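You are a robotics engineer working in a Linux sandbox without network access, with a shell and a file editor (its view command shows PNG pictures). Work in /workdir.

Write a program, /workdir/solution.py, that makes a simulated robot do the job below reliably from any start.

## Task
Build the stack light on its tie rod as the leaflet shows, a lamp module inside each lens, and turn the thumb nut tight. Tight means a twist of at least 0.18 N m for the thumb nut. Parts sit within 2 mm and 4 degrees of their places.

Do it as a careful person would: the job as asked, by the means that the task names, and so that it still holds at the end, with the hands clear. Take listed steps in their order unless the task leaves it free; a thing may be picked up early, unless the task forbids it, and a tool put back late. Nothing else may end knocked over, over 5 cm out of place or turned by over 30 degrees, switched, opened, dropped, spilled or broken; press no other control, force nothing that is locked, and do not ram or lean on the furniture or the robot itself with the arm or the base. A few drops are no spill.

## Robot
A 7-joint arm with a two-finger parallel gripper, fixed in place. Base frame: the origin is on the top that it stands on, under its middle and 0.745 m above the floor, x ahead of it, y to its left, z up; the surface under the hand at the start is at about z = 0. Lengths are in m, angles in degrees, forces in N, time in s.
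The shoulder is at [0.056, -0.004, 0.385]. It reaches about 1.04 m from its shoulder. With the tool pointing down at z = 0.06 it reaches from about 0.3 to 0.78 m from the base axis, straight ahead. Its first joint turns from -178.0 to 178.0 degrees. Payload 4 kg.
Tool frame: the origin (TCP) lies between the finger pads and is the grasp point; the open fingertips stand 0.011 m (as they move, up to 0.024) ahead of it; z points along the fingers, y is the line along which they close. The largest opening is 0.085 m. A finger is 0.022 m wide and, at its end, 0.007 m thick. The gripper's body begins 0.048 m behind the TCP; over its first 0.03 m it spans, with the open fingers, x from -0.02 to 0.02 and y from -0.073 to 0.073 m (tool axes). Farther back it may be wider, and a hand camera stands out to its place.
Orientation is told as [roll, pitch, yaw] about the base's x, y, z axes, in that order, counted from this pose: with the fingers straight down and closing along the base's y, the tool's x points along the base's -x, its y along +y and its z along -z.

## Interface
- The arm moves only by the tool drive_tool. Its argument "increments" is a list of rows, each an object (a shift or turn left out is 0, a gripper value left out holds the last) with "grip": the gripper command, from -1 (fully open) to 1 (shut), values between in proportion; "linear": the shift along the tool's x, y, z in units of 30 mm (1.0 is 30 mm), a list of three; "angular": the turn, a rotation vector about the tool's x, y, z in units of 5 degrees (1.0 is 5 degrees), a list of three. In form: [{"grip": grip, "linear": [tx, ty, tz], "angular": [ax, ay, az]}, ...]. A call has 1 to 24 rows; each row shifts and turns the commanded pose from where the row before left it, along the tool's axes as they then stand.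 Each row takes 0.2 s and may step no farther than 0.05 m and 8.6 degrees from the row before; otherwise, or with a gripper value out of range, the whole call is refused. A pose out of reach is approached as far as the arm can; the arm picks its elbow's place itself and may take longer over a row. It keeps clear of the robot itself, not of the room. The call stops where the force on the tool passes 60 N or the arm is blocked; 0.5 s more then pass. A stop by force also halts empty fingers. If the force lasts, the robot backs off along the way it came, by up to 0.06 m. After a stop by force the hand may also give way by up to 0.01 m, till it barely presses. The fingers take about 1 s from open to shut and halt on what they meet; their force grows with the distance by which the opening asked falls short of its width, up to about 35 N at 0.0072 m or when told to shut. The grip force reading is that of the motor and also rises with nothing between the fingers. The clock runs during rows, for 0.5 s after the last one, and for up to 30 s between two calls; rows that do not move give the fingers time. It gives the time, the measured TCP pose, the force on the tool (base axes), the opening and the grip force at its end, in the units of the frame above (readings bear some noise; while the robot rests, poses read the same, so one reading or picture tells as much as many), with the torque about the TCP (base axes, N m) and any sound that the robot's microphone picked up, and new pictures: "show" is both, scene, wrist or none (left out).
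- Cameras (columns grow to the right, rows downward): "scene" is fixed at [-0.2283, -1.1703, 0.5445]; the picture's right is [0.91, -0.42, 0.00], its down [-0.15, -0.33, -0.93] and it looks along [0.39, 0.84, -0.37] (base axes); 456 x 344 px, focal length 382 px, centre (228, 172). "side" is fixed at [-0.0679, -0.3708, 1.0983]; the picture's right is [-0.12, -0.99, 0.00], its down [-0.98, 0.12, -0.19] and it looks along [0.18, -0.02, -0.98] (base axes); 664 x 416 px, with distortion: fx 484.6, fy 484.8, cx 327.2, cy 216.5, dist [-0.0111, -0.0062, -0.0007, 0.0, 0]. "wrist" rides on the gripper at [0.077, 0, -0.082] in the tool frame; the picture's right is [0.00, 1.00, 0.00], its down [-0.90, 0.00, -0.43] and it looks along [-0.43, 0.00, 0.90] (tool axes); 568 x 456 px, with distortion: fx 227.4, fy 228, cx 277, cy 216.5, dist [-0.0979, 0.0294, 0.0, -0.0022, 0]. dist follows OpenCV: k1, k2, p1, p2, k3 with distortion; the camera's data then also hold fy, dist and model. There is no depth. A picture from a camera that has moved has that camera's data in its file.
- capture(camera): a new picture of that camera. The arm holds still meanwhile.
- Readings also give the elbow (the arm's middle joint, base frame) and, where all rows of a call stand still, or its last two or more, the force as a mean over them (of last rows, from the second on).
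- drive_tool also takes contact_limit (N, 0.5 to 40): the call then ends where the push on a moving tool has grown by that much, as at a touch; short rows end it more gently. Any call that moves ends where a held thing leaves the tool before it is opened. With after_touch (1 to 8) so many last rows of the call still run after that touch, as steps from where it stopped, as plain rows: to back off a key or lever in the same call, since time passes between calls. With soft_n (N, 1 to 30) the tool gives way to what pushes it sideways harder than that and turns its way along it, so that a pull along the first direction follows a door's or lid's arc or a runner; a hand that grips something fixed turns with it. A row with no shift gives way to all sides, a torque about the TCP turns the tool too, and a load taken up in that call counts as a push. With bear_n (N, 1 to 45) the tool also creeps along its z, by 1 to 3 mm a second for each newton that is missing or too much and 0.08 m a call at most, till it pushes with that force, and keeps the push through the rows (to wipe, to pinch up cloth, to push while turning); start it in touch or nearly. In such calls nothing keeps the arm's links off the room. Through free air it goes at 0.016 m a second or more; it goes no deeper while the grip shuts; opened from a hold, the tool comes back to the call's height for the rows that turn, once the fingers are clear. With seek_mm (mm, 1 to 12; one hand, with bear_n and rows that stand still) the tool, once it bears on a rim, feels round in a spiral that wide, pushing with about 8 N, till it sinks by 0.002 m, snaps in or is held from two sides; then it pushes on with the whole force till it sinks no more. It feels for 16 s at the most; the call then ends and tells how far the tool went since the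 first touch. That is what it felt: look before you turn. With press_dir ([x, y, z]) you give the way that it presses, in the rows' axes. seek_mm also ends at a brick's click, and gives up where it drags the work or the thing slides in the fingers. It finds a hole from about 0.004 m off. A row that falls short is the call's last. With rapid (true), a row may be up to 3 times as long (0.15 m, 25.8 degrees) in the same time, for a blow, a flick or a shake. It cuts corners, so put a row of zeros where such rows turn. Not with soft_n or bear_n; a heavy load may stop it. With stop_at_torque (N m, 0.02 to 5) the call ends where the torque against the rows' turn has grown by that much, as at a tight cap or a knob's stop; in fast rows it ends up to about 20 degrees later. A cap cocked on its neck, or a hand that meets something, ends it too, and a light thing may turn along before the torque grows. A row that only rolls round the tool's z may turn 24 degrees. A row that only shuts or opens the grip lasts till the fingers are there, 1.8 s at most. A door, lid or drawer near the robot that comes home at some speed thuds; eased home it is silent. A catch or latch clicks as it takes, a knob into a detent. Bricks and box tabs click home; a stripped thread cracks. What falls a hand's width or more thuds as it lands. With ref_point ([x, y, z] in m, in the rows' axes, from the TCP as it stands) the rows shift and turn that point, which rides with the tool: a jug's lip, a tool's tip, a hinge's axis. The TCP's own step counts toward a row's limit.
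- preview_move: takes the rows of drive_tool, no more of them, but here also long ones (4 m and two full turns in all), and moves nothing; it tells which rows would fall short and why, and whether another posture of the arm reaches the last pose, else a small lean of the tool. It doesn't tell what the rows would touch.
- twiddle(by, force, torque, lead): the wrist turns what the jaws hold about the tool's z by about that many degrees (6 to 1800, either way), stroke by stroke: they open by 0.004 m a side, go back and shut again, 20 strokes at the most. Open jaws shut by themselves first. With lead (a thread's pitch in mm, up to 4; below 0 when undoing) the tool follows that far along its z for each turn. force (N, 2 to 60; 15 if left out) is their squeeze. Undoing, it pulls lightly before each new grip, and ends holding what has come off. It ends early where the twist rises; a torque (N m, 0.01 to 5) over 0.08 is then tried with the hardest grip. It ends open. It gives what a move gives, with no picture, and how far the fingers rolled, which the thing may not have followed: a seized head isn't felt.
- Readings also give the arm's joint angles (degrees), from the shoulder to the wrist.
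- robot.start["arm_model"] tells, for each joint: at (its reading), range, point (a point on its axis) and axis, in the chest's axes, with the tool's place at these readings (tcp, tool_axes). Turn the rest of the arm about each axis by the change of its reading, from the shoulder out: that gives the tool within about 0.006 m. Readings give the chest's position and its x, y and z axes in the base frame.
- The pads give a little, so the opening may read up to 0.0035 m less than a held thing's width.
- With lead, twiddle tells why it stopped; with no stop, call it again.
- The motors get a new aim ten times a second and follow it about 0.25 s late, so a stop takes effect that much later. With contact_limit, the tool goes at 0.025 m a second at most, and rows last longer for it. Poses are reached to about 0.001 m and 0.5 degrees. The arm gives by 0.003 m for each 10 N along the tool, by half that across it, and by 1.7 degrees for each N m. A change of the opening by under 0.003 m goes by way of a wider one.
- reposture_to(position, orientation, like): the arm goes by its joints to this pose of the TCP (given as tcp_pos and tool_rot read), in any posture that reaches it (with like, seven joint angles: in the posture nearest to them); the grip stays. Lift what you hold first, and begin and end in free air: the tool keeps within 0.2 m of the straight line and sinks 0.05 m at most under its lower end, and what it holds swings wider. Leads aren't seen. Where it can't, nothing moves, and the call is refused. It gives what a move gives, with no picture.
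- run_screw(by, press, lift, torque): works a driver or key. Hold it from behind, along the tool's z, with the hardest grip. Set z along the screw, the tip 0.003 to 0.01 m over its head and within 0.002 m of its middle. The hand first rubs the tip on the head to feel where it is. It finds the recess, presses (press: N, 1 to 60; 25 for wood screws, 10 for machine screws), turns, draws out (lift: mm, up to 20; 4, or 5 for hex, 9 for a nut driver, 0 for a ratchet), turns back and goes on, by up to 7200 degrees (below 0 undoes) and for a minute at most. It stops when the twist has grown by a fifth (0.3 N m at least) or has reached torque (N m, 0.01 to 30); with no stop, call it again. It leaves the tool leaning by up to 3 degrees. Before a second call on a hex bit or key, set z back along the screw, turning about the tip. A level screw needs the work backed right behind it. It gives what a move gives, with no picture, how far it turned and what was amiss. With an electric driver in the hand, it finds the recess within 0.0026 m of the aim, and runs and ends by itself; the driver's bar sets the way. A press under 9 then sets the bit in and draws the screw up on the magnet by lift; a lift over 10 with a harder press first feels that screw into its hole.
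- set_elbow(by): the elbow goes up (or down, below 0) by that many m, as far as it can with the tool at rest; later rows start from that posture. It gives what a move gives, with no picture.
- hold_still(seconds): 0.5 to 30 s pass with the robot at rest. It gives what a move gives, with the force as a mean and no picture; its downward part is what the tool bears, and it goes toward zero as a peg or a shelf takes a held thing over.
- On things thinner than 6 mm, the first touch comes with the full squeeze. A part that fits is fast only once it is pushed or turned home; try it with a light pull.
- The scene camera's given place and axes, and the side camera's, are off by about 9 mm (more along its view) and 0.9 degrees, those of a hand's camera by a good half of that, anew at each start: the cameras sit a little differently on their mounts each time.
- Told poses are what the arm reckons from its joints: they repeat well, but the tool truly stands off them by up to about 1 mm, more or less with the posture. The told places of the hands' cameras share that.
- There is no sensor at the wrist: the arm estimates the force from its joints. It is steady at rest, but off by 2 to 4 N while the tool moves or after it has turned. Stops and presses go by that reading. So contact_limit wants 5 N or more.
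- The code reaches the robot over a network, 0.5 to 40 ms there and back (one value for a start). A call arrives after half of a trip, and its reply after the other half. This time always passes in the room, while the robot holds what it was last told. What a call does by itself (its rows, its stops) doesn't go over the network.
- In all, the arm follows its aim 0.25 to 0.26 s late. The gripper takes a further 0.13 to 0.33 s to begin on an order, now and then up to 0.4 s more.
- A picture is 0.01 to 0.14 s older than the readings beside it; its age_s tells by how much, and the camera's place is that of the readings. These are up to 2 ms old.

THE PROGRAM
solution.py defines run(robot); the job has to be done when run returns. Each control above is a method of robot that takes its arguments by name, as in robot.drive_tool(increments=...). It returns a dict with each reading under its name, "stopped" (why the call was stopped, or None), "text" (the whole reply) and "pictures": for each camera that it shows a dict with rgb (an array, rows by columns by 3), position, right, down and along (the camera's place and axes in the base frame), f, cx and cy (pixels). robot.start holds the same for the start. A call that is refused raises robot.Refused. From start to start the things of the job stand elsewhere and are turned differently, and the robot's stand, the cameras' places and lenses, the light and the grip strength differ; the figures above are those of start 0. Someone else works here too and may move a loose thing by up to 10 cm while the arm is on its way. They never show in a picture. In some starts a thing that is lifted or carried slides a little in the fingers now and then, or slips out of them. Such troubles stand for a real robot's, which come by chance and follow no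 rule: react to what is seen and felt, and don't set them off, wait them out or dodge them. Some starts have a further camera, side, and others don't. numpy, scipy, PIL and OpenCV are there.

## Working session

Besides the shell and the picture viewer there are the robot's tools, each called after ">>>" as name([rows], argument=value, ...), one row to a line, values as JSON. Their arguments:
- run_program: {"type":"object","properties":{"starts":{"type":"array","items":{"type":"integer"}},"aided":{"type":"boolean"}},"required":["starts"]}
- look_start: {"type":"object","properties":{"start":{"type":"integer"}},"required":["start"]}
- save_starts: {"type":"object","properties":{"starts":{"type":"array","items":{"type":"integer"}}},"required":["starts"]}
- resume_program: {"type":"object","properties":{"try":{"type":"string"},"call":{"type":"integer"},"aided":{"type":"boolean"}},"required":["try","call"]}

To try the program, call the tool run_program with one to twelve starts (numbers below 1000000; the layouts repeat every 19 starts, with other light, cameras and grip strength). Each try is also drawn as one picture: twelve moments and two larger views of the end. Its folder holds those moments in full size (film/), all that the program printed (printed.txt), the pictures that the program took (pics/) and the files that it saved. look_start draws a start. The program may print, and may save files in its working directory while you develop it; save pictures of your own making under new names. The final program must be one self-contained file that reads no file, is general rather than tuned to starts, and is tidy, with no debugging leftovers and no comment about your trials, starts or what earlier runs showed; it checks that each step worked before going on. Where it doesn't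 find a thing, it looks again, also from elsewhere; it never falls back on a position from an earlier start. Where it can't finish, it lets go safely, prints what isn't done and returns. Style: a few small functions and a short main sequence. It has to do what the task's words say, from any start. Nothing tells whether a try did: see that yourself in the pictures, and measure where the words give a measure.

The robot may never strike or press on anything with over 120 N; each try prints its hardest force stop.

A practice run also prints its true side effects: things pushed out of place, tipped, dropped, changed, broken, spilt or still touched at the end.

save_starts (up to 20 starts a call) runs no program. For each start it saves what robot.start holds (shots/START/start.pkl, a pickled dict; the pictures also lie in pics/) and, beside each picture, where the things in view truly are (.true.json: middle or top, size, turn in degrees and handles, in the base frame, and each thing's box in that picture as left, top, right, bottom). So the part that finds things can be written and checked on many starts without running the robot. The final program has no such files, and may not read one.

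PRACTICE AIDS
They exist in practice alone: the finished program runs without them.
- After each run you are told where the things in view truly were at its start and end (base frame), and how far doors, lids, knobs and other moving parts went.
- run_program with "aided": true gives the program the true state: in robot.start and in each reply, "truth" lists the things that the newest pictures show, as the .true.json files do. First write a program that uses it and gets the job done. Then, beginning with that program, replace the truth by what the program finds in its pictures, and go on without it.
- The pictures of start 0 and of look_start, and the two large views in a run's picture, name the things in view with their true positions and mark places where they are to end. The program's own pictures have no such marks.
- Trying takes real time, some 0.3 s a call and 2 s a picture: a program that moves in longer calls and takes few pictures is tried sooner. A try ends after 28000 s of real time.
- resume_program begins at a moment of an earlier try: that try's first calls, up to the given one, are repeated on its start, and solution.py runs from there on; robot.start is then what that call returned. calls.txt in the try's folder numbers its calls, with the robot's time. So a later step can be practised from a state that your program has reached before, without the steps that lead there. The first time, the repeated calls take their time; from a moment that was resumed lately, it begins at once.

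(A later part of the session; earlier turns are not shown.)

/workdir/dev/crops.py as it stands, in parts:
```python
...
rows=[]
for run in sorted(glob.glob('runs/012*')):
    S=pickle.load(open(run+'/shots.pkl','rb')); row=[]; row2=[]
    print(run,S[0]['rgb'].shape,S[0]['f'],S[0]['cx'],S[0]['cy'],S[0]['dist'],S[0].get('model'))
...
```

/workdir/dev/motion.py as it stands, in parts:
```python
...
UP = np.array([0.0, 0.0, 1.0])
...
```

View /workdir/pics/a.png

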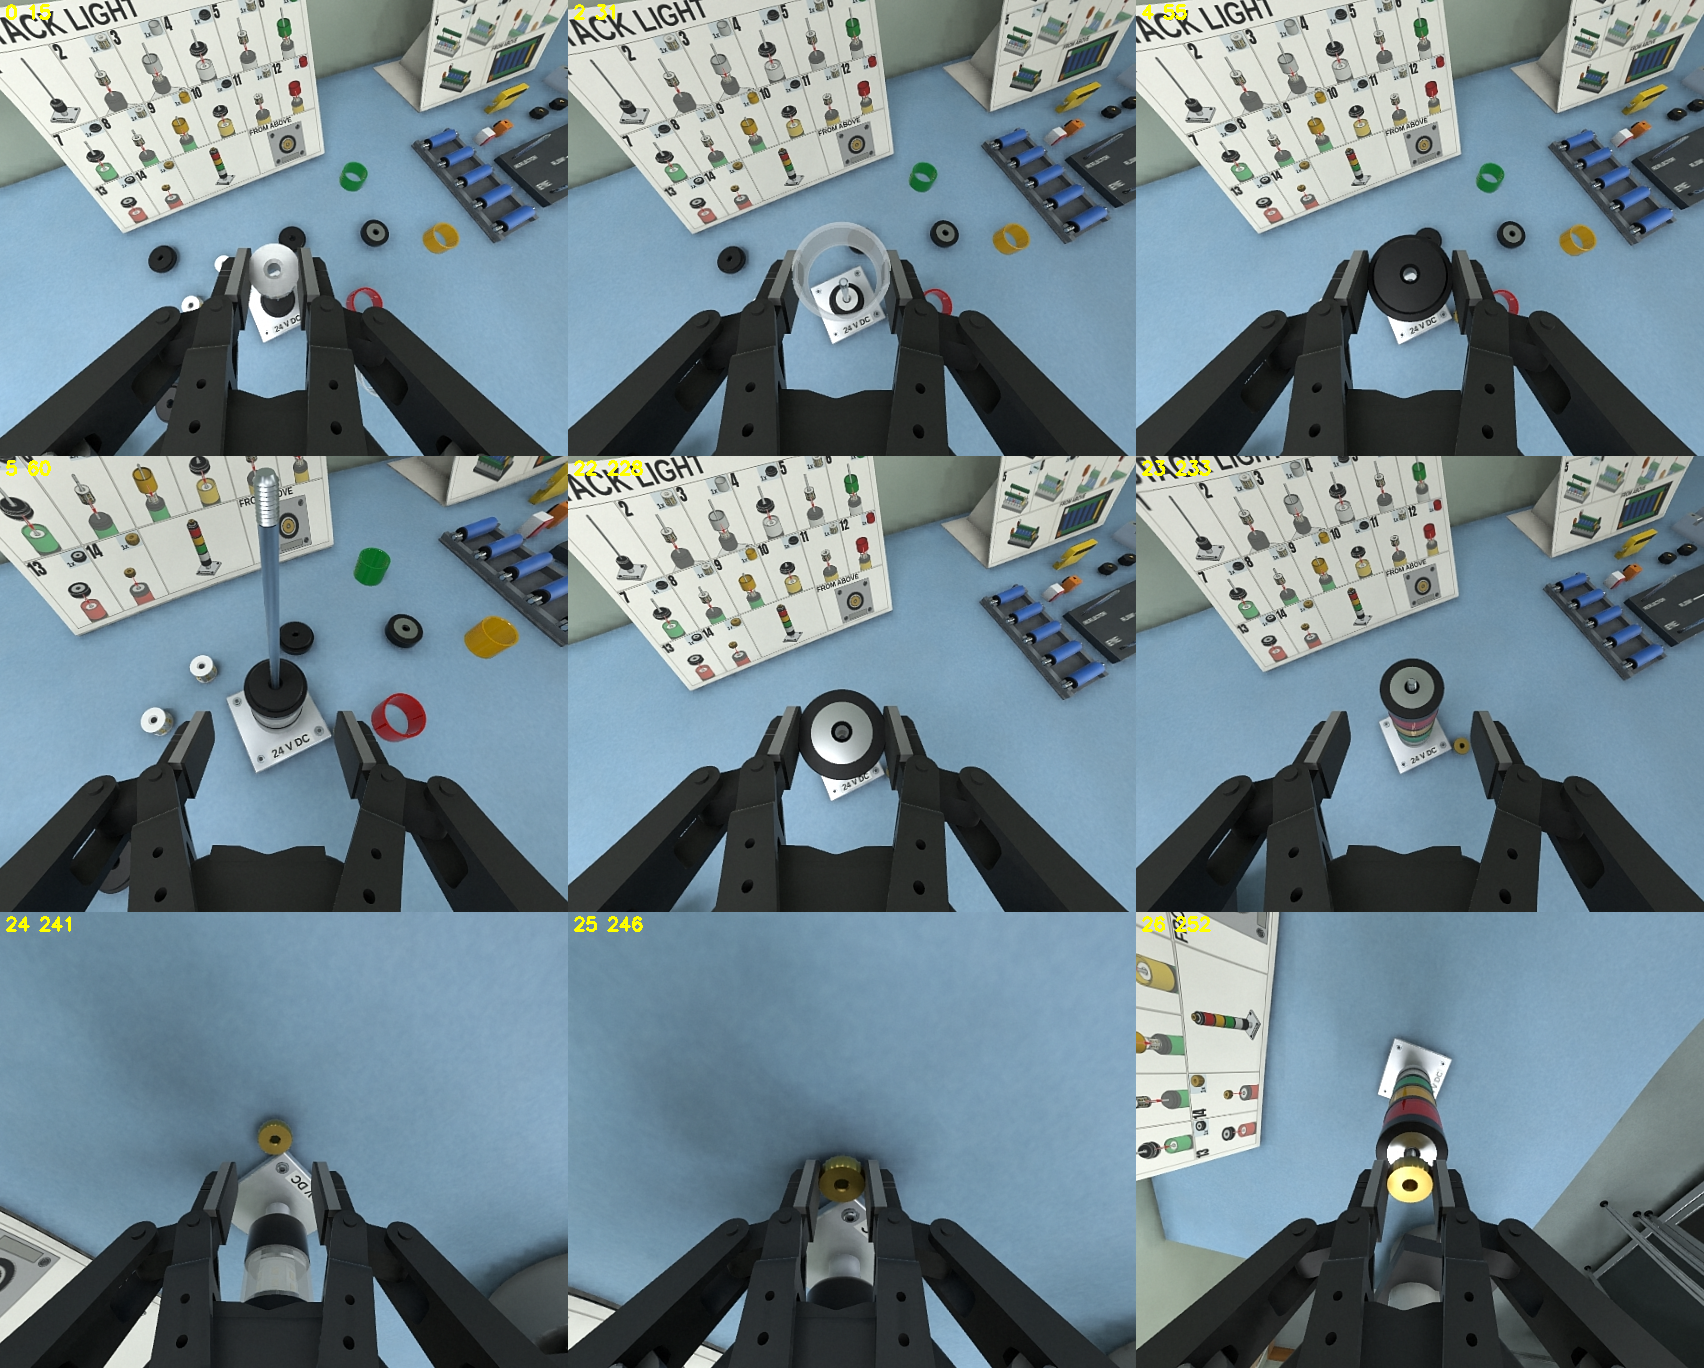

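```bash
cd /workdir
cat > dev/vision.py <<'E'


class Kind:
    """A round part: its colour class and the circles (radius, height in mm) that make its outline."""

    def __init__(self, name, colour, circles):
        self.name, self.colour, self.circles = name, colour, np.array(circles) / 1000
        self.radius, self.height = self.circles.max(axis=0)
        self.middle = UP * (self.circles[0, 1] + self.height) / 2
        self.shell = np.vstack([circle(*c, count=120) for c in self.circles])


def circle(radius, height, count=36):
    angles = np.linspace(0, 2 * np.pi, count, endpoint=False)
    return np.column_stack([radius * np.cos(angles), radius * np.sin(angles), np.full(count, height)])


BASE = Kind("base", "dark", [(23.5, 33), (23.5, 60), (20, 63.5), (18.5, 65)])
LAMP = Kind("lamp module", "pale", [(13.5, 0), (13.5, 21)])
SPACER = Kind("tier spacer", "dark", [(18.5, 0), (23.5, 5), (23.5, 13), (18.5, 18)])
COVER = Kind("top cover", "dark", [(18.5, 0), (23.5, 5), (23.5, 16.5)])
NUT = Kind("thumb nut", "yellow", [(7, 0), (12.7, 3.5), (12.7, 14)])
LENSES = [Kind(name + " lens", colour, [(23, 0), (23, 32)])
          for name, colour in [("white", "pale"), ("green", "green"), ("yellow", "yellow"), ("red", "red")]]
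KINDS = [BASE, LAMP, SPACER, COVER, NUT] + LENSES
BENCH_BLUE = np.array([0.71, 0.88, 1.0], np.float32)
COMPASS = circle(1, 0, 48)[:, :2]


def hue(rgb):
    return np.log(rgb[..., :2] / rgb[..., 2:])


def bench_colour(rgb):
    """The colour that the bare bench would have at each pixel."""
    blue = (abs(hue(rgb / BENCH_BLUE)) < [0.17, 0.1]).all(axis=2) & (rgb[..., 2] > 60)
    usual = np.median(rgb[blue], axis=0) if blue.any() else 180 * BENCH_BLUE
    blue &= np.linalg.norm(hue(rgb / usual), axis=2) < 0.06
    sums = cv2.GaussianBlur(np.dstack([rgb * blue[..., None], blue]), (0, 0), 20)
    return (sums[..., :3] + 0.01 * usual) / (sums[..., 3:] + 0.01)


class View:
    """A picture of the hand camera. mount is the shift and turn by which the camera sits off its told place."""

    def __init__(self, picture, mount):
        self.picture, self.mount = picture, mount
        rgb = cv2.GaussianBlur(picture["rgb"].astype(np.float32), (0, 0), 0.7) + 4
        tone = rgb / bench_colour(rgb)
        red, green = hue(tone).transpose(2, 0, 1)
        self.light = tone.mean(axis=2)
        self.masks = {"bench": (np.hypot(red, green) < 0.085) & (self.light > 0.4), "red": red - green > 0.65,
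                      "green": green - red > 0.25, "yellow": (green > 0.36) & (red > green)}
        self.masks["red"] &= green < 0.36
        grey = ~np.any(list(self.masks.values()), axis=0)
        self.masks.update(dark=grey & (self.light < 0.55), pale=grey & (self.light > 0.6) & (red > 0))
        balanced = tone * BENCH_BLUE
        self.contrast = np.dstack([balanced[..., :2] - balanced[..., 2:], DARKW * np.minimum(self.light, DARKCAP)])

    def camera(self):
        axes = np.array([self.picture[k] for k in ("right", "down", "along")]).T
        return self.picture["position"] + axes @ self.mount[:3], axes @ cv2.Rodrigues(self.mount[3:])[0]

    def distort(self, xy):
        k1, k2, p1, p2, k3 = self.picture["dist"][:5]
        r2 = (xy**2).sum(axis=-1, keepdims=True)
        xy = xy * (1 + r2 * (k1 + r2 * (k2 + r2 * k3)) + 2 * xy @ [[p2], [p1]]) + r2 * [p2, p1]
        return xy * [self.picture["f"], self.picture["fy"]] + [self.picture["cx"] - 0.5, self.picture["cy"] - 0.5]

    def project(self, points):
        eye, axes = self.camera()
        seen = (points - eye) @ axes
        return self.distort(np.clip(seen[..., :2] / np.maximum(seen[..., 2:], 1e-6), -3, 3))

    def ground(self, pixel, height):
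        """The point at this height that a pixel shows."""
        xy = np.zeros(2)
        for _ in range(8):
            xy += (pixel - self.distort(xy)) / self.picture["f"]
        eye, axes = self.camera()
        ray = axes @ np.r_[xy, 1]
        return eye + ray * (height - eye[2]) / min(ray[2], -0.01)

    def sample(self, image, pixels):
        pixels = np.float32(pixels)
        values = cv2.remap(np.float32(image), pixels.reshape(-1, *pixels.shape[-2:]), None, cv2.INTER_LINEAR)
        return values.reshape(pixels.shape[:-1] + image.shape[2:])

    def share(self, colour, points):
        return self.sample(self.masks[colour], self.project(points)).mean()

    def outline(self, shell):
        """The points of a convex shape that stand out farthest in the picture, one for each compass direction."""
        return shell[(self.project(shell) @ COMPASS.T).argmax(axis=0)]

    def fit(self, kind, spot, spans=(4, 2.5, 2.5)):
        """Slides a part's outline onto the picture's edges; gives its place and how much of the outline agrees."""
        for span in spans:
            points = self.outline(kind.shell + spot)
            pixels, steps = self.project(points), np.arange(-span, span + 0.01, 0.125)
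            strips = self.sample(self.light[..., None] if kind is BASE else self.contrast, pixels[:, None] + COMPASS[:, None] * steps[:, None])
            slopes = np.linalg.norm(ndimage.gaussian_filter1d(strips, 4, axis=1, order=1, mode="nearest"), axis=2)
            offsets = steps[slopes.argmax(axis=1)]
            beyond = pixels + COMPASS * (offsets[:, None] + 3.5)
            clear = self.sample(self.masks["pale" if kind is BASE else "bench"], beyond) > 0.5
            clear &= slopes.max(axis=1) > 0.0015
            rates = np.column_stack([((self.project(points + 0.001 * e) - pixels) * COMPASS).sum(axis=1) for e in np.eye(3)[:2]] + [np.ones(len(pixels))])
            weights = 1.0 * clear
            for _ in range(6):
                shift = np.linalg.solve(rates.T * weights @ rates + 0.01 * np.eye(3), rates.T * weights @ offsets)
                weights = clear / (1 + ((offsets - rates @ shift) / 0.5)**2)
            spot = spot + np.r_[shift[:2], 0] / 1000
        self.bloat = shift[2]
        return spot, weights.mean()

    def looks_like(self, kind, spot):
        """Tells apart things with the same colour and outline."""
        top = spot + UP * kind.height
        if kind in LENSES:
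            return self.share("bench", spot + circle(0.003, kind.height / 2)) > 0.5
        if kind is BASE:
            return self.share("pale", spot + circle(0.038, 0.005)) > 0.35 and self.share("bench", spot + circle(0.075, 0)) > 0.4
        bore, face, rim = (np.median(self.sample(self.light, self.project(top + circle(r, 0)))) for r in (0.001, 0.009, 0.019))
        if kind in (SPACER, COVER):
            return (face > 1.5 * rim) == (kind is COVER) and self.share("bench", top + circle(0.011, 0)) < 0.3
        return bore < 0.95 * face and self.share(kind.colour, top + circle(0.009, 0)) > 0.8

    def find(self, kind):
        """The places of all things of a kind that stand on the bench in this picture."""
        eye, spots = self.camera()[0], []
        for contour in cv2.findContours(np.uint8(self.masks[kind.colour]), cv2.RETR_LIST, cv2.CHAIN_APPROX_SIMPLE)[0]:
            m = cv2.moments(cv2.convexHull(contour))
            if m["m00"] < 30 or cv2.contourArea(contour, oriented=True) > 0:
                continue
            spot = self.ground(np.array([m["m10"], m["m01"]]) / m["m00"], kind.middle[2]) - kind.middle
            area = cv2.contourArea(np.float32(self.project(self.outline(kind.shell + spot))))
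            if np.linalg.norm(eye - spot) < 1.4 * eye[2] and 0.45 * area < m["m00"] < 1.7 * area:
                spot, agreement = self.fit(kind, spot)
                spots.append((spot, agreement, self.bloat, self.looks_like(kind, spot), m["m00"] / area, area))
        return spots
E
cat > dev/v1.py <<'E'
import pickle,glob,time,sys
exec(open('dev/motion.py').read()+open('dev/vision.py').read())
np.set_printoptions(precision=2,suppress=True,linewidth=170)
DARKW,DARKCAP=float(sys.argv[1]),float(sys.argv[2]); V=len(sys.argv)>3
stats={}; 
for run in sorted(glob.glob('runs/012*')):
    S=pickle.load(open(run+'/shots.pkl','rb')); mount=np.zeros(6); t0=time.time()
    views=[View(p,mount) for p in S]; t1=time.time()
    T={(t['name'],*t['centre'][:2]) for p in S for t in p['truth']}
    for it in range(2):
        sights=[(v,k,*f) for v in views for k in KINDS for f in v.find(k)]; t2=time.time()
        good=[(v,k,v.project(s+k.middle),s) for v,k,s,ag,bl,ok,ar,area in sights if ag>0.55 and ok and abs(bl)<1.2]
        pairs=np.array([(i,j) for i,a in enumerate(good) for j,b in enumerate(good[:i]) if a[1] is b[1] and np.linalg.norm(a[3]-b[3])<0.025])
        def res(m):
            mount[:]=m/1000; P=np.array([v.ground(px,k.middle[2]) for v,k,px,_ in good])[:,:2]
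            return 1000*(P[pairs[:,0]]-P[pairs[:,1]]).ravel()
        r=least_squares(res,mount*1000,loss='soft_l1',f_scale=0.5); res(r.x)
    print(run,len(sights),len(good),mount[:3]*1000,np.degrees(mount[3:]),'rms %.2f'%r.fun.std(),'t %.1f %.1f'%(t1-t0,time.time()-t1))
    for v,k,s,ag,bl,ok,ar,area in sights:
        if k is BASE: c=[np.median([g[3][:2] for g in good if g[1] is BASE] or [[0,0]],0)]
        else: c=[t[1:] for t in T if t[0]==k.name]
        e=min((1000*(s[:2]-x) for x in c),key=np.linalg.norm); true=np.linalg.norm(e)<8; acc=ag>0.55 and ok and abs(bl)<1.2
        d=s[:2]-v.camera()[0][:2]; 
        if true and acc: stats.setdefault(k.name,[]).append((*e,e@d/np.linalg.norm(d),ag,bl,ar))
        elif V and (true or ag>0.45 and ok): print('   ','MISS' if true else 'FALSE' if acc else 'near',views.index(v),k.name,v.project(s).round(),'ag %.2f bl %.2f ar %.2f'%(ag,bl,ar),ok,e)
for k,a in stats.items(): a=np.array(a); print(f'{k:12s}',len(a),'mean',a.mean(0),'sd',a.std(0))
E
python dev/v1.py 0 0.6 v; python dev/v1.py 1 0.6 | tail -9
```

```text
runs/012_start12 129 44 [ 0.95 -0.09  0.87] [-0.63  0.06 -0.35] rms 0.37 t 0.7 2.2
    MISS 1 red lens [447. 432.] ag 0.12 bl -0.57 ar 0.63 True [ 3.75 -0.95]
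    MISS 2 lamp module [375. 373.] ag 0.49 bl -0.02 ar 0.94 False [ 2.02 -0.5 ]
    FALSE 4 white lens [414. 279.] ag 0.74 bl -0.15 ar 1.18 True [  99.04 -137.69]
    FALSE 5 white lens [336. 207.] ag 0.90 bl -0.15 ar 1.25 True [  21.03 -202.88]
    FALSE 5 white lens [296. 179.] ag 0.90 bl -0.15 ar 1.23 True [  99.17 -137.7 ]
    MISS 5 green lens [369. 259.] ag 0.64 bl 0.08 ar 0.74 False [ 2.98 -1.7 ]
    MISS 6 base [214. 336.] ag 0.58 bl -1.40 ar 0.81 True [1.64 2.79]
    FALSE 6 white lens [116. 257.] ag 0.90 bl -0.11 ar 1.21 True [  98.91 -137.98]
    FALSE 7 white lens [325. 290.] ag 0.83 bl -0.06 ar 0.48 True [  20.67 -203.38]
    FALSE 7 white lens [325. 290.] ag 0.84 bl -0.06 ar 1.22 True [  20.67 -203.39]
    FALSE 7 white lens [274. 261.] ag 0.85 bl 0.05 ar 1.23 True [  99.2  -137.76]
    MISS 7 green lens [370. 349.] ag 0.53 bl -0.14 ar 0.88 True [ 2.76 -1.65]
runs/012_start25 133 46 [-0.91 -1.98  9.5 ] [ 0.22 -0.36 -0.06] rms 0.34 t 0.7 2.2
    MISS 0 thumb nut [175. 361.] ag 0.53 bl -0.98 ar 0.60 False [-0.62  1.2 ]
    MISS 0 green lens [ 86. 272.] ag 0.93 bl -0.58 ar 0.93 False [-1.32  0.33]
    FALSE 1 white lens [279. 294.] ag 0.92 bl 0.35 ar 1.24 True [273.5 256.8]
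    FALSE 2 white lens [435. 293.] ag 0.91 bl -0.53 ar 1.18 True [273.03 256.83]
    MISS 3 base [414. 278.] ag 0.43 bl -1.80 ar 0.78 True [-5.92  1.4 ]
    MISS 3 thumb nut [467. 347.] ag 0.71 bl -1.22 ar 0.71 True [-1.21  0.81]
    MISS 3 red lens [421. 202.] ag 0.95 bl -0.55 ar 0.82 False [-0.84  0.85]
    MISS 4 white lens [347. 424.] ag 0.51 bl -0.19 ar 0.73 True [-0.4   0.68]
    FALSE 4 white lens [430. 293.] ag 0.89 bl -0.47 ar 1.23 True [240.28 -54.45]
    FALSE 4 white lens [286. 200.] ag 0.93 bl -0.38 ar 1.24 True [273.23 257.21]
    FALSE 5 white lens [242. 181.] ag 0.86 bl -0.63 ar 1.29 True [239.73 -55.02]
    MISS 6 tier spacer [ 44. 359.] ag 0.45 bl 0.12 ar 0.58 True [-2.7   3.29]
    MISS 6 yellow lens [ 82. 297.] ag 0.92 bl -0.55 ar 0.92 False [-1.03  1.36]
    FALSE 7 white lens [247. 266.] ag 0.83 bl -0.12 ar 1.27 True [240.5  -55.16]
runs/012_start27 198 60 [-4.86 -4.77  5.16] [-0.5  -0.25  0.21] rms 0.46 t 0.7 2.6
    FALSE 1 white lens [330. 371.] ag 0.80 bl -0.19 ar 1.19 True [ 61.36 396.3 ]
    near 2 lamp module [240. 261.] ag 0.57 bl 1.93 ar 1.39 True [ 97.04 -32.92]
    MISS 2 red lens [449. 331.] ag 0.53 bl -0.49 ar 0.71 True [0.66 1.76]
    near 3 lamp module [233. 201.] ag 0.96 bl 1.67 ar 0.94 True [ 97.67 -33.04]
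    FALSE 3 white lens [290. 382.] ag 0.75 bl -0.24 ar 0.48 True [-154.02  101.81]
    FALSE 3 white lens [290. 382.] ag 0.76 bl -0.27 ar 1.20 True [-154.04  101.8 ]
    FALSE 3 white lens [419. 228.] ag 0.95 bl -0.38 ar 1.25 True [ 61.09 396.04]
    MISS 3 green lens [478. 265.] ag 0.91 bl -0.47 ar 0.95 False [0.55 1.32]
    near 4 lamp module [120. 289.] ag 0.74 bl 1.67 ar 0.95 True [ 96.65 -33.26]
    FALSE 4 white lens [326. 250.] ag 0.86 bl -0.17 ar 1.24 True [ 61.43 396.64]
    FALSE 5 white lens [233. 252.] ag 0.87 bl -0.09 ar 1.26 True [ 61.58 396.37]
    MISS 6 lamp module [182. 373.] ag 0.50 bl 0.27 ar 1.27 True [1.03 1.36]
    FALSE 6 white lens [327. 343.] ag 0.86 bl 0.04 ar 1.24 True [-154.59  102.46]
    FALSE 7 white lens [216. 375.] ag 0.85 bl -0.14 ar 1.20 True [ 61.08 396.11]
runs/012_start36 165 59 [ 3.06 -1.95  8.26] [-0.14  0.27 -0.04] rms 0.32 t 0.6 2.5
    MISS 0 lamp module [387. 386.] ag 0.46 bl -1.34 ar 0.52 False [-4.4   2.49]
    near 0 lamp module [276. 196.] ag 0.95 bl 1.71 ar 0.91 True [-134.46   78.21]
    FALSE 0 white lens [330. 406.] ag 0.71 bl -0.13 ar 1.42 True [  45.59 -248.85]
    MISS 0 green lens [292. 406.] ag 0.51 bl 0.07 ar 0.84 True [ 0.25 -1.66]
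    near 1 lamp module [344. 258.] ag 0.64 bl 1.90 ar 1.14 True [-133.28   78.86]
    MISS 2 yellow lens [333. 417.] ag 0.54 bl -0.08 ar 0.65 True [-0.96 -0.92]
    MISS 3 lamp module [374. 364.] ag 0.63 bl -0.29 ar 0.94 False [-0.91 -2.34]
    FALSE 3 white lens [309. 321.] ag 0.87 bl 0.11 ar 0.56 True [  45.48 -249.03]
    FALSE 3 white lens [309. 321.] ag 0.88 bl 0.11 ar 1.20 True [  45.48 -249.01]
    near 4 lamp module [302. 231.] ag 0.77 bl -1.29 ar 0.94 True [-62.44   8.34]
    near 4 lamp module [325. 168.] ag 0.92 bl 1.74 ar 0.77 True [-134.03   78.03]
    MISS 4 yellow lens [228. 405.] ag 0.50 bl -0.22 ar 0.73 True [-0.84 -0.65]
    MISS 5 lamp module [152. 371.] ag 0.29 bl -0.09 ar 0.60 False [-0.09 -1.74]
    near 5 lamp module [119. 248.] ag 0.73 bl 1.76 ar 0.76 True [-135.21   78.77]
    FALSE 5 white lens [355. 356.] ag 0.67 bl -0.16 ar 1.13 True [  45.35 -249.  ]
    FALSE 5 white lens [463. 304.] ag 0.93 bl -0.20 ar 1.17 True [ 183.55 -419.26]
    FALSE 6 white lens [250. 362.] ag 0.74 bl -0.18 ar 0.51 True [  44.76 -248.75]
    FALSE 6 white lens [250. 362.] ag 0.73 bl -0.20 ar 1.18 True [  44.77 -248.78]
    MISS 6 green lens [225. 410.] ag 0.50 bl -0.30 ar 0.59 True [ 0.65 -0.85]
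    MISS 7 thumb nut [188. 420.] ag 0.63 bl -1.58 ar 0.83 True [-0.2   0.52]
runs/012_start39 156 57 [-2.18  2.28  2.82] [-0.02  0.46 -0.25] rms 0.51 t 0.6 2.3
    near 0 lamp module [281. 230.] ag 0.97 bl 1.91 ar 1.03 True [ 14.31 115.32]
    FALSE 0 white lens [187. 355.] ag 0.84 bl -0.05 ar 1.21 True [76.4  74.65]
    FALSE 1 white lens [206. 338.] ag 0.84 bl -0.12 ar 1.18 True [77.19 74.21]
    FALSE 2 white lens [286. 351.] ag 0.84 bl 0.10 ar 0.62 True [105.42 -88.73]
    FALSE 2 white lens [286. 351.] ag 0.85 bl 0.10 ar 1.18 True [105.42 -88.72]
    FALSE 2 white lens [345. 272.] ag 0.66 bl -0.28 ar 1.07 True [76.91 74.31]
    MISS 3 base [379. 241.] ag 0.47 bl -0.28 ar 0.87 True [-0.04 -0.13]
    FALSE 3 white lens [287. 263.] ag 0.84 bl -0.06 ar 1.18 True [104.79 -88.4 ]
    FALSE 3 white lens [326. 195.] ag 0.92 bl -0.20 ar 1.25 True [76.86 74.24]
    MISS 4 lamp module [287. 231.] ag 0.78 bl -0.01 ar 1.12 False [-0.09  0.07]
    near 4 lamp module [370. 207.] ag 0.93 bl 1.76 ar 0.80 True [ 15.03 114.45]
    FALSE 4 white lens [198. 353.] ag 0.84 bl -0.07 ar 1.15 True [105.18 -88.5 ]
    FALSE 4 white lens [209. 253.] ag 0.91 bl -0.11 ar 1.21 True [77.13 74.44]
    near 5 lamp module [221. 184.] ag 0.90 bl 1.73 ar 0.75 True [ 14.04 114.23]
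    FALSE 5 white lens [191. 363.] ag 0.86 bl -0.13 ar 1.15 True [77.13 74.47]
    MISS 5 green lens [356. 278.] ag 0.56 bl -0.16 ar 0.47 False [-0.87  1.86]
    MISS 7 lamp module [187. 403.] ag 0.30 bl 0.14 ar 0.69 False [-0.38 -0.06]
    MISS 7 lamp module [311. 377.] ag 0.51 bl -0.00 ar 0.84 False [-0.01  0.34]
runs/012_start47 192 67 [-9.41 -1.46 14.01] [ 0.06 -0.22  0.11] rms 0.40 t 0.6 2.6
    MISS 0 lamp module [410. 352.] ag 0.41 bl 0.08 ar 0.53 False [ 0.76 -0.15]
    FALSE 1 white lens [356. 368.] ag 0.87 bl -0.28 ar 1.19 True [265.98 -97.6 ]
    FALSE 2 white lens [356. 354.] ag 0.85 bl -0.27 ar 1.17 True [95.78 48.81]
    FALSE 2 white lens [469. 300.] ag 0.95 bl -0.48 ar 1.20 True [265.9  -97.35]
    MISS 3 base [378. 215.] ag 0.42 bl -0.92 ar 0.79 True [-1.24 -0.06]
    near 3 lamp module [450. 306.] ag 0.52 bl 1.87 ar 0.81 True [  37.86 -125.8 ]
    FALSE 3 white lens [343. 267.] ag 0.84 bl -0.22 ar 1.21 True [95.81 48.74]
    MISS 3 yellow lens [443. 227.] ag 0.93 bl -0.49 ar 0.91 False [0.64 0.3 ]
    near 4 lamp module [373. 330.] ag 0.51 bl 1.88 ar 1.09 True [  39.52 -127.55]
    FALSE 4 white lens [252. 329.] ag 0.85 bl 0.27 ar 1.21 True [95.93 48.94]
    FALSE 4 white lens [350. 244.] ag 0.90 bl -0.33 ar 1.25 True [266.3 -97.4]
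    near 5 lamp module [295. 232.] ag 0.96 bl 1.84 ar 1.12 True [  39.2  -126.75]
    FALSE 5 white lens [297. 350.] ag 0.77 bl 0.08 ar 1.20 True [95.47 48.91]
    FALSE 5 white lens [216. 243.] ag 0.87 bl -0.32 ar 1.25 True [265.96 -97.67]
    MISS 6 lamp module [199. 340.] ag 0.55 bl 0.33 ar 0.80 False [1.15 0.22]
    near 6 lamp module [173. 266.] ag 0.64 bl 1.83 ar 1.08 True [  40.39 -126.07]
    FALSE 6 white lens [196. 389.] ag 0.79 bl -0.35 ar 1.17 True [95.72 48.8 ]
    FALSE 6 white lens [ 95. 305.] ag 0.90 bl -0.50 ar 1.21 True [265.58 -97.46]
    MISS 6 green lens [149. 310.] ag 0.55 bl -0.93 ar 0.58 True [ 3.1  -1.51]
    MISS 7 lamp module [315. 441.] ag 0.39 bl 0.50 ar 0.71 False [0.14 1.14]
    MISS 7 thumb nut [388. 397.] ag 0.85 bl -1.22 ar 0.73 True [0.27 0.48]
    FALSE 7 white lens [207. 354.] ag 0.68 bl -0.22 ar 1.10 True [265.95 -97.34]
tier spacer  59 mean [ 0.29  0.23 -0.05  0.88 -0.62  0.81] sd [1.13 1.05 1.25 0.05 0.22 0.05]
white lens   23 mean [ 0.38 -0.31  0.22  0.87 -0.05  1.02] sd [1.27 0.7  1.13 0.08 0.12 0.06]
lamp module  90 mean [0.06 0.09 0.07 0.88 0.08 1.19] sd [0.95 0.98 1.04 0.08 0.19 0.08]
thumb nut    21 mean [ 0.15  0.06  0.12  0.88 -0.81  0.74] sd [1.02 0.76 0.92 0.07 0.23 0.08]
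top cover    18 mean [ 0.03 -0.11 -0.24  0.84 -0.59  0.82] sd [0.64 1.17 0.86 0.08 0.22 0.04]
base         16 mean [ 0.04  0.    0.31  0.74 -0.69  0.76] sd [0.39 0.37 0.4  0.12 0.29 0.09]
red lens     15 mean [ 1.12  0.18  1.18  0.86 -0.16  0.82] sd [1.87 0.8  1.83 0.06 0.17 0.14]
yellow lens  23 mean [ 0.13 -0.06  0.53  0.83 -0.22  0.89] sd [1.34 1.   1.25 0.09 0.17 0.09]
green lens   19 mean [ 0.3   0.22  0.34  0.8  -0.2   0.93] sd [1.05 1.13 1.34 0.1  0.21 0.04]
tier spacer  55 mean [ 0.33 -0.01 -0.36  0.91 -0.84  0.82] sd [1.05 1.22 1.24 0.05 0.19 0.05]
white lens   23 mean [ 0.38 -0.34  0.25  0.87 -0.05  1.02] sd [1.26 0.69 1.11 0.09 0.13 0.06]
lamp module  90 mean [0.08 0.12 0.14 0.87 0.08 1.19] sd [0.98 1.02 1.07 0.09 0.2  0.08]
thumb nut    22 mean [ 0.17  0.11  0.15  0.88 -0.83  0.74] sd [1.01 0.79 0.93 0.06 0.25 0.08]
top cover    18 mean [-0.01 -0.24 -0.66  0.89 -0.7   0.82] sd [0.8  1.22 0.89 0.06 0.21 0.04]
base         15 mean [-0.02  0.03  0.31  0.75 -0.67  0.77] sd [0.4  0.26 0.35 0.11 0.28 0.09]
red lens     15 mean [ 1.17  0.15  1.25  0.86 -0.18  0.82] sd [1.85 0.86 1.83 0.06 0.17 0.14]
yellow lens  23 mean [ 0.14 -0.1   0.59  0.83 -0.21  0.89] sd [1.35 1.   1.24 0.08 0.17 0.09]
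green lens   18 mean [ 0.4   0.14  0.57  0.75 -0.36  0.93] sd [1.11 1.2  1.3  0.08 0.38 0.04]
```

```bash
cd /workdir && cat > dev/v2.py <<'E'
import pickle,glob,time,sys
exec(open('dev/motion.py').read()+open('dev/vision.py').read())
np.set_printoptions(precision=1,suppress=True,linewidth=170)
DARKW,DARKCAP=0,0.6
for run in sorted(glob.glob('runs/012*')):
    S=pickle.load(open(run+'/shots.pkl','rb')); mount=np.zeros(6)
    views=[View(p,mount) for p in S]
    T=sorted({(t['name'],*t['centre'][:2]) for p in S for t in p['truth']})
    for it in range(2):
        sights=[(v,k,*f) for v in views for k in KINDS for f in v.find(k)]
        good=[(v,k,v.project(s+k.middle),s) for v,k,s,ag,bl,ok,ar,area in sights if ag>0.75 and ok and abs(bl)<1.2]
        pairs=np.array([(i,j) for i,a in enumerate(good) for j,b in enumerate(good[:i]) if a[1] is b[1] and np.linalg.norm(a[3]-b[3])<0.025])
        def res(m):
            mount[:]=m/1000; P=np.array([v.ground(px,k.middle[2]) for v,k,px,_ in good])[:,:2]
            return 1000*(P[pairs[:,0]]-P[pairs[:,1]]).ravel()
        r=least_squares(res,mount*1000,loss='soft_l1',f_scale=0.5); res(r.x)
    print(run,mount*1000,'sd',np.sqrt(np.diag(np.linalg.inv(r.jac.T@r.jac)))*0.4*1.6)
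    o=[]
    for t in T:
        e=[1000*(g[3][:2]-t[1:]) for g in good if g[1].name==t[0] and np.linalg.norm(g[3][:2]-t[1:])<0.008]
        if e: o.append(np.r_[np.array(t[1:])*1000,np.mean(e,0)])
    o=np.array(o); A=np.c_[(o[:,:2]-o[:,:2].mean(0))/1000,np.ones(len(o))]; c=np.linalg.lstsq(A,o[:,2:],rcond=None)[0]
    print('  at',o[:,:2].mean(0),'affine',c.ravel(),'resid',(o[:,2:]-A@c).std(0))
E
python dev/v2.py
```

```text
runs/012_start12 [  0.9  -0.    0.9 -10.8   1.   -6.2] sd [0.4 1.  0.3 2.2 0.9 0.8]
  at [438.4 118.7] affine [ 4.8  0.8 -1.   5.8  2.4 -1.2] resid [0.4 0.3]
runs/012_start25 [-1.1 -1.8  9.4  4.3 -5.9 -1.2] sd [0.6 0.8 0.3 1.9 1.3 0.9]
  at [ 472.4 -133.6] affine [-2.   1.2 -0.3 -0.9 -0.9  0.7] resid [0.3 0.2]
runs/012_start27 [-4.8 -5.1  5.2 -9.5 -4.2  3.8] sd [0.3 0.5 0.2 1.2 0.7 0.5]
  at [383.8 244.8] affine [ 1.6  0.2 -0.9  2.3  0.5  1. ] resid [0.3 0.1]
runs/012_start36 [ 3.  -1.9  8.1 -2.4  4.8 -0.9] sd [0.3 0.4 0.2 1.  0.6 0.5]
  at [266.2 489.4] affine [-1.7  1.5 -0.1 -0.6 -0.4 -1.3] resid [0.3 0.4]
runs/012_start39 [-2.1  2.1  2.8 -0.6  7.7 -4.3] sd [0.4 0.6 0.3 1.3 0.8 0.7]
  at [257.8 440.5] affine [ 1.6  2.3 -0.6 -0.5 -0.7  0.7] resid [0.3 0.2]
runs/012_start47 [-9.4 -1.5 13.9  1.2 -3.9  1.9] sd [0.3 0.5 0.3 1.2 0.6 0.4]
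  at [ 497.4 -243.6] affine [0.5 1.4 0.4 1.5 0.6 0.3] resid [0.3 0.3]
```

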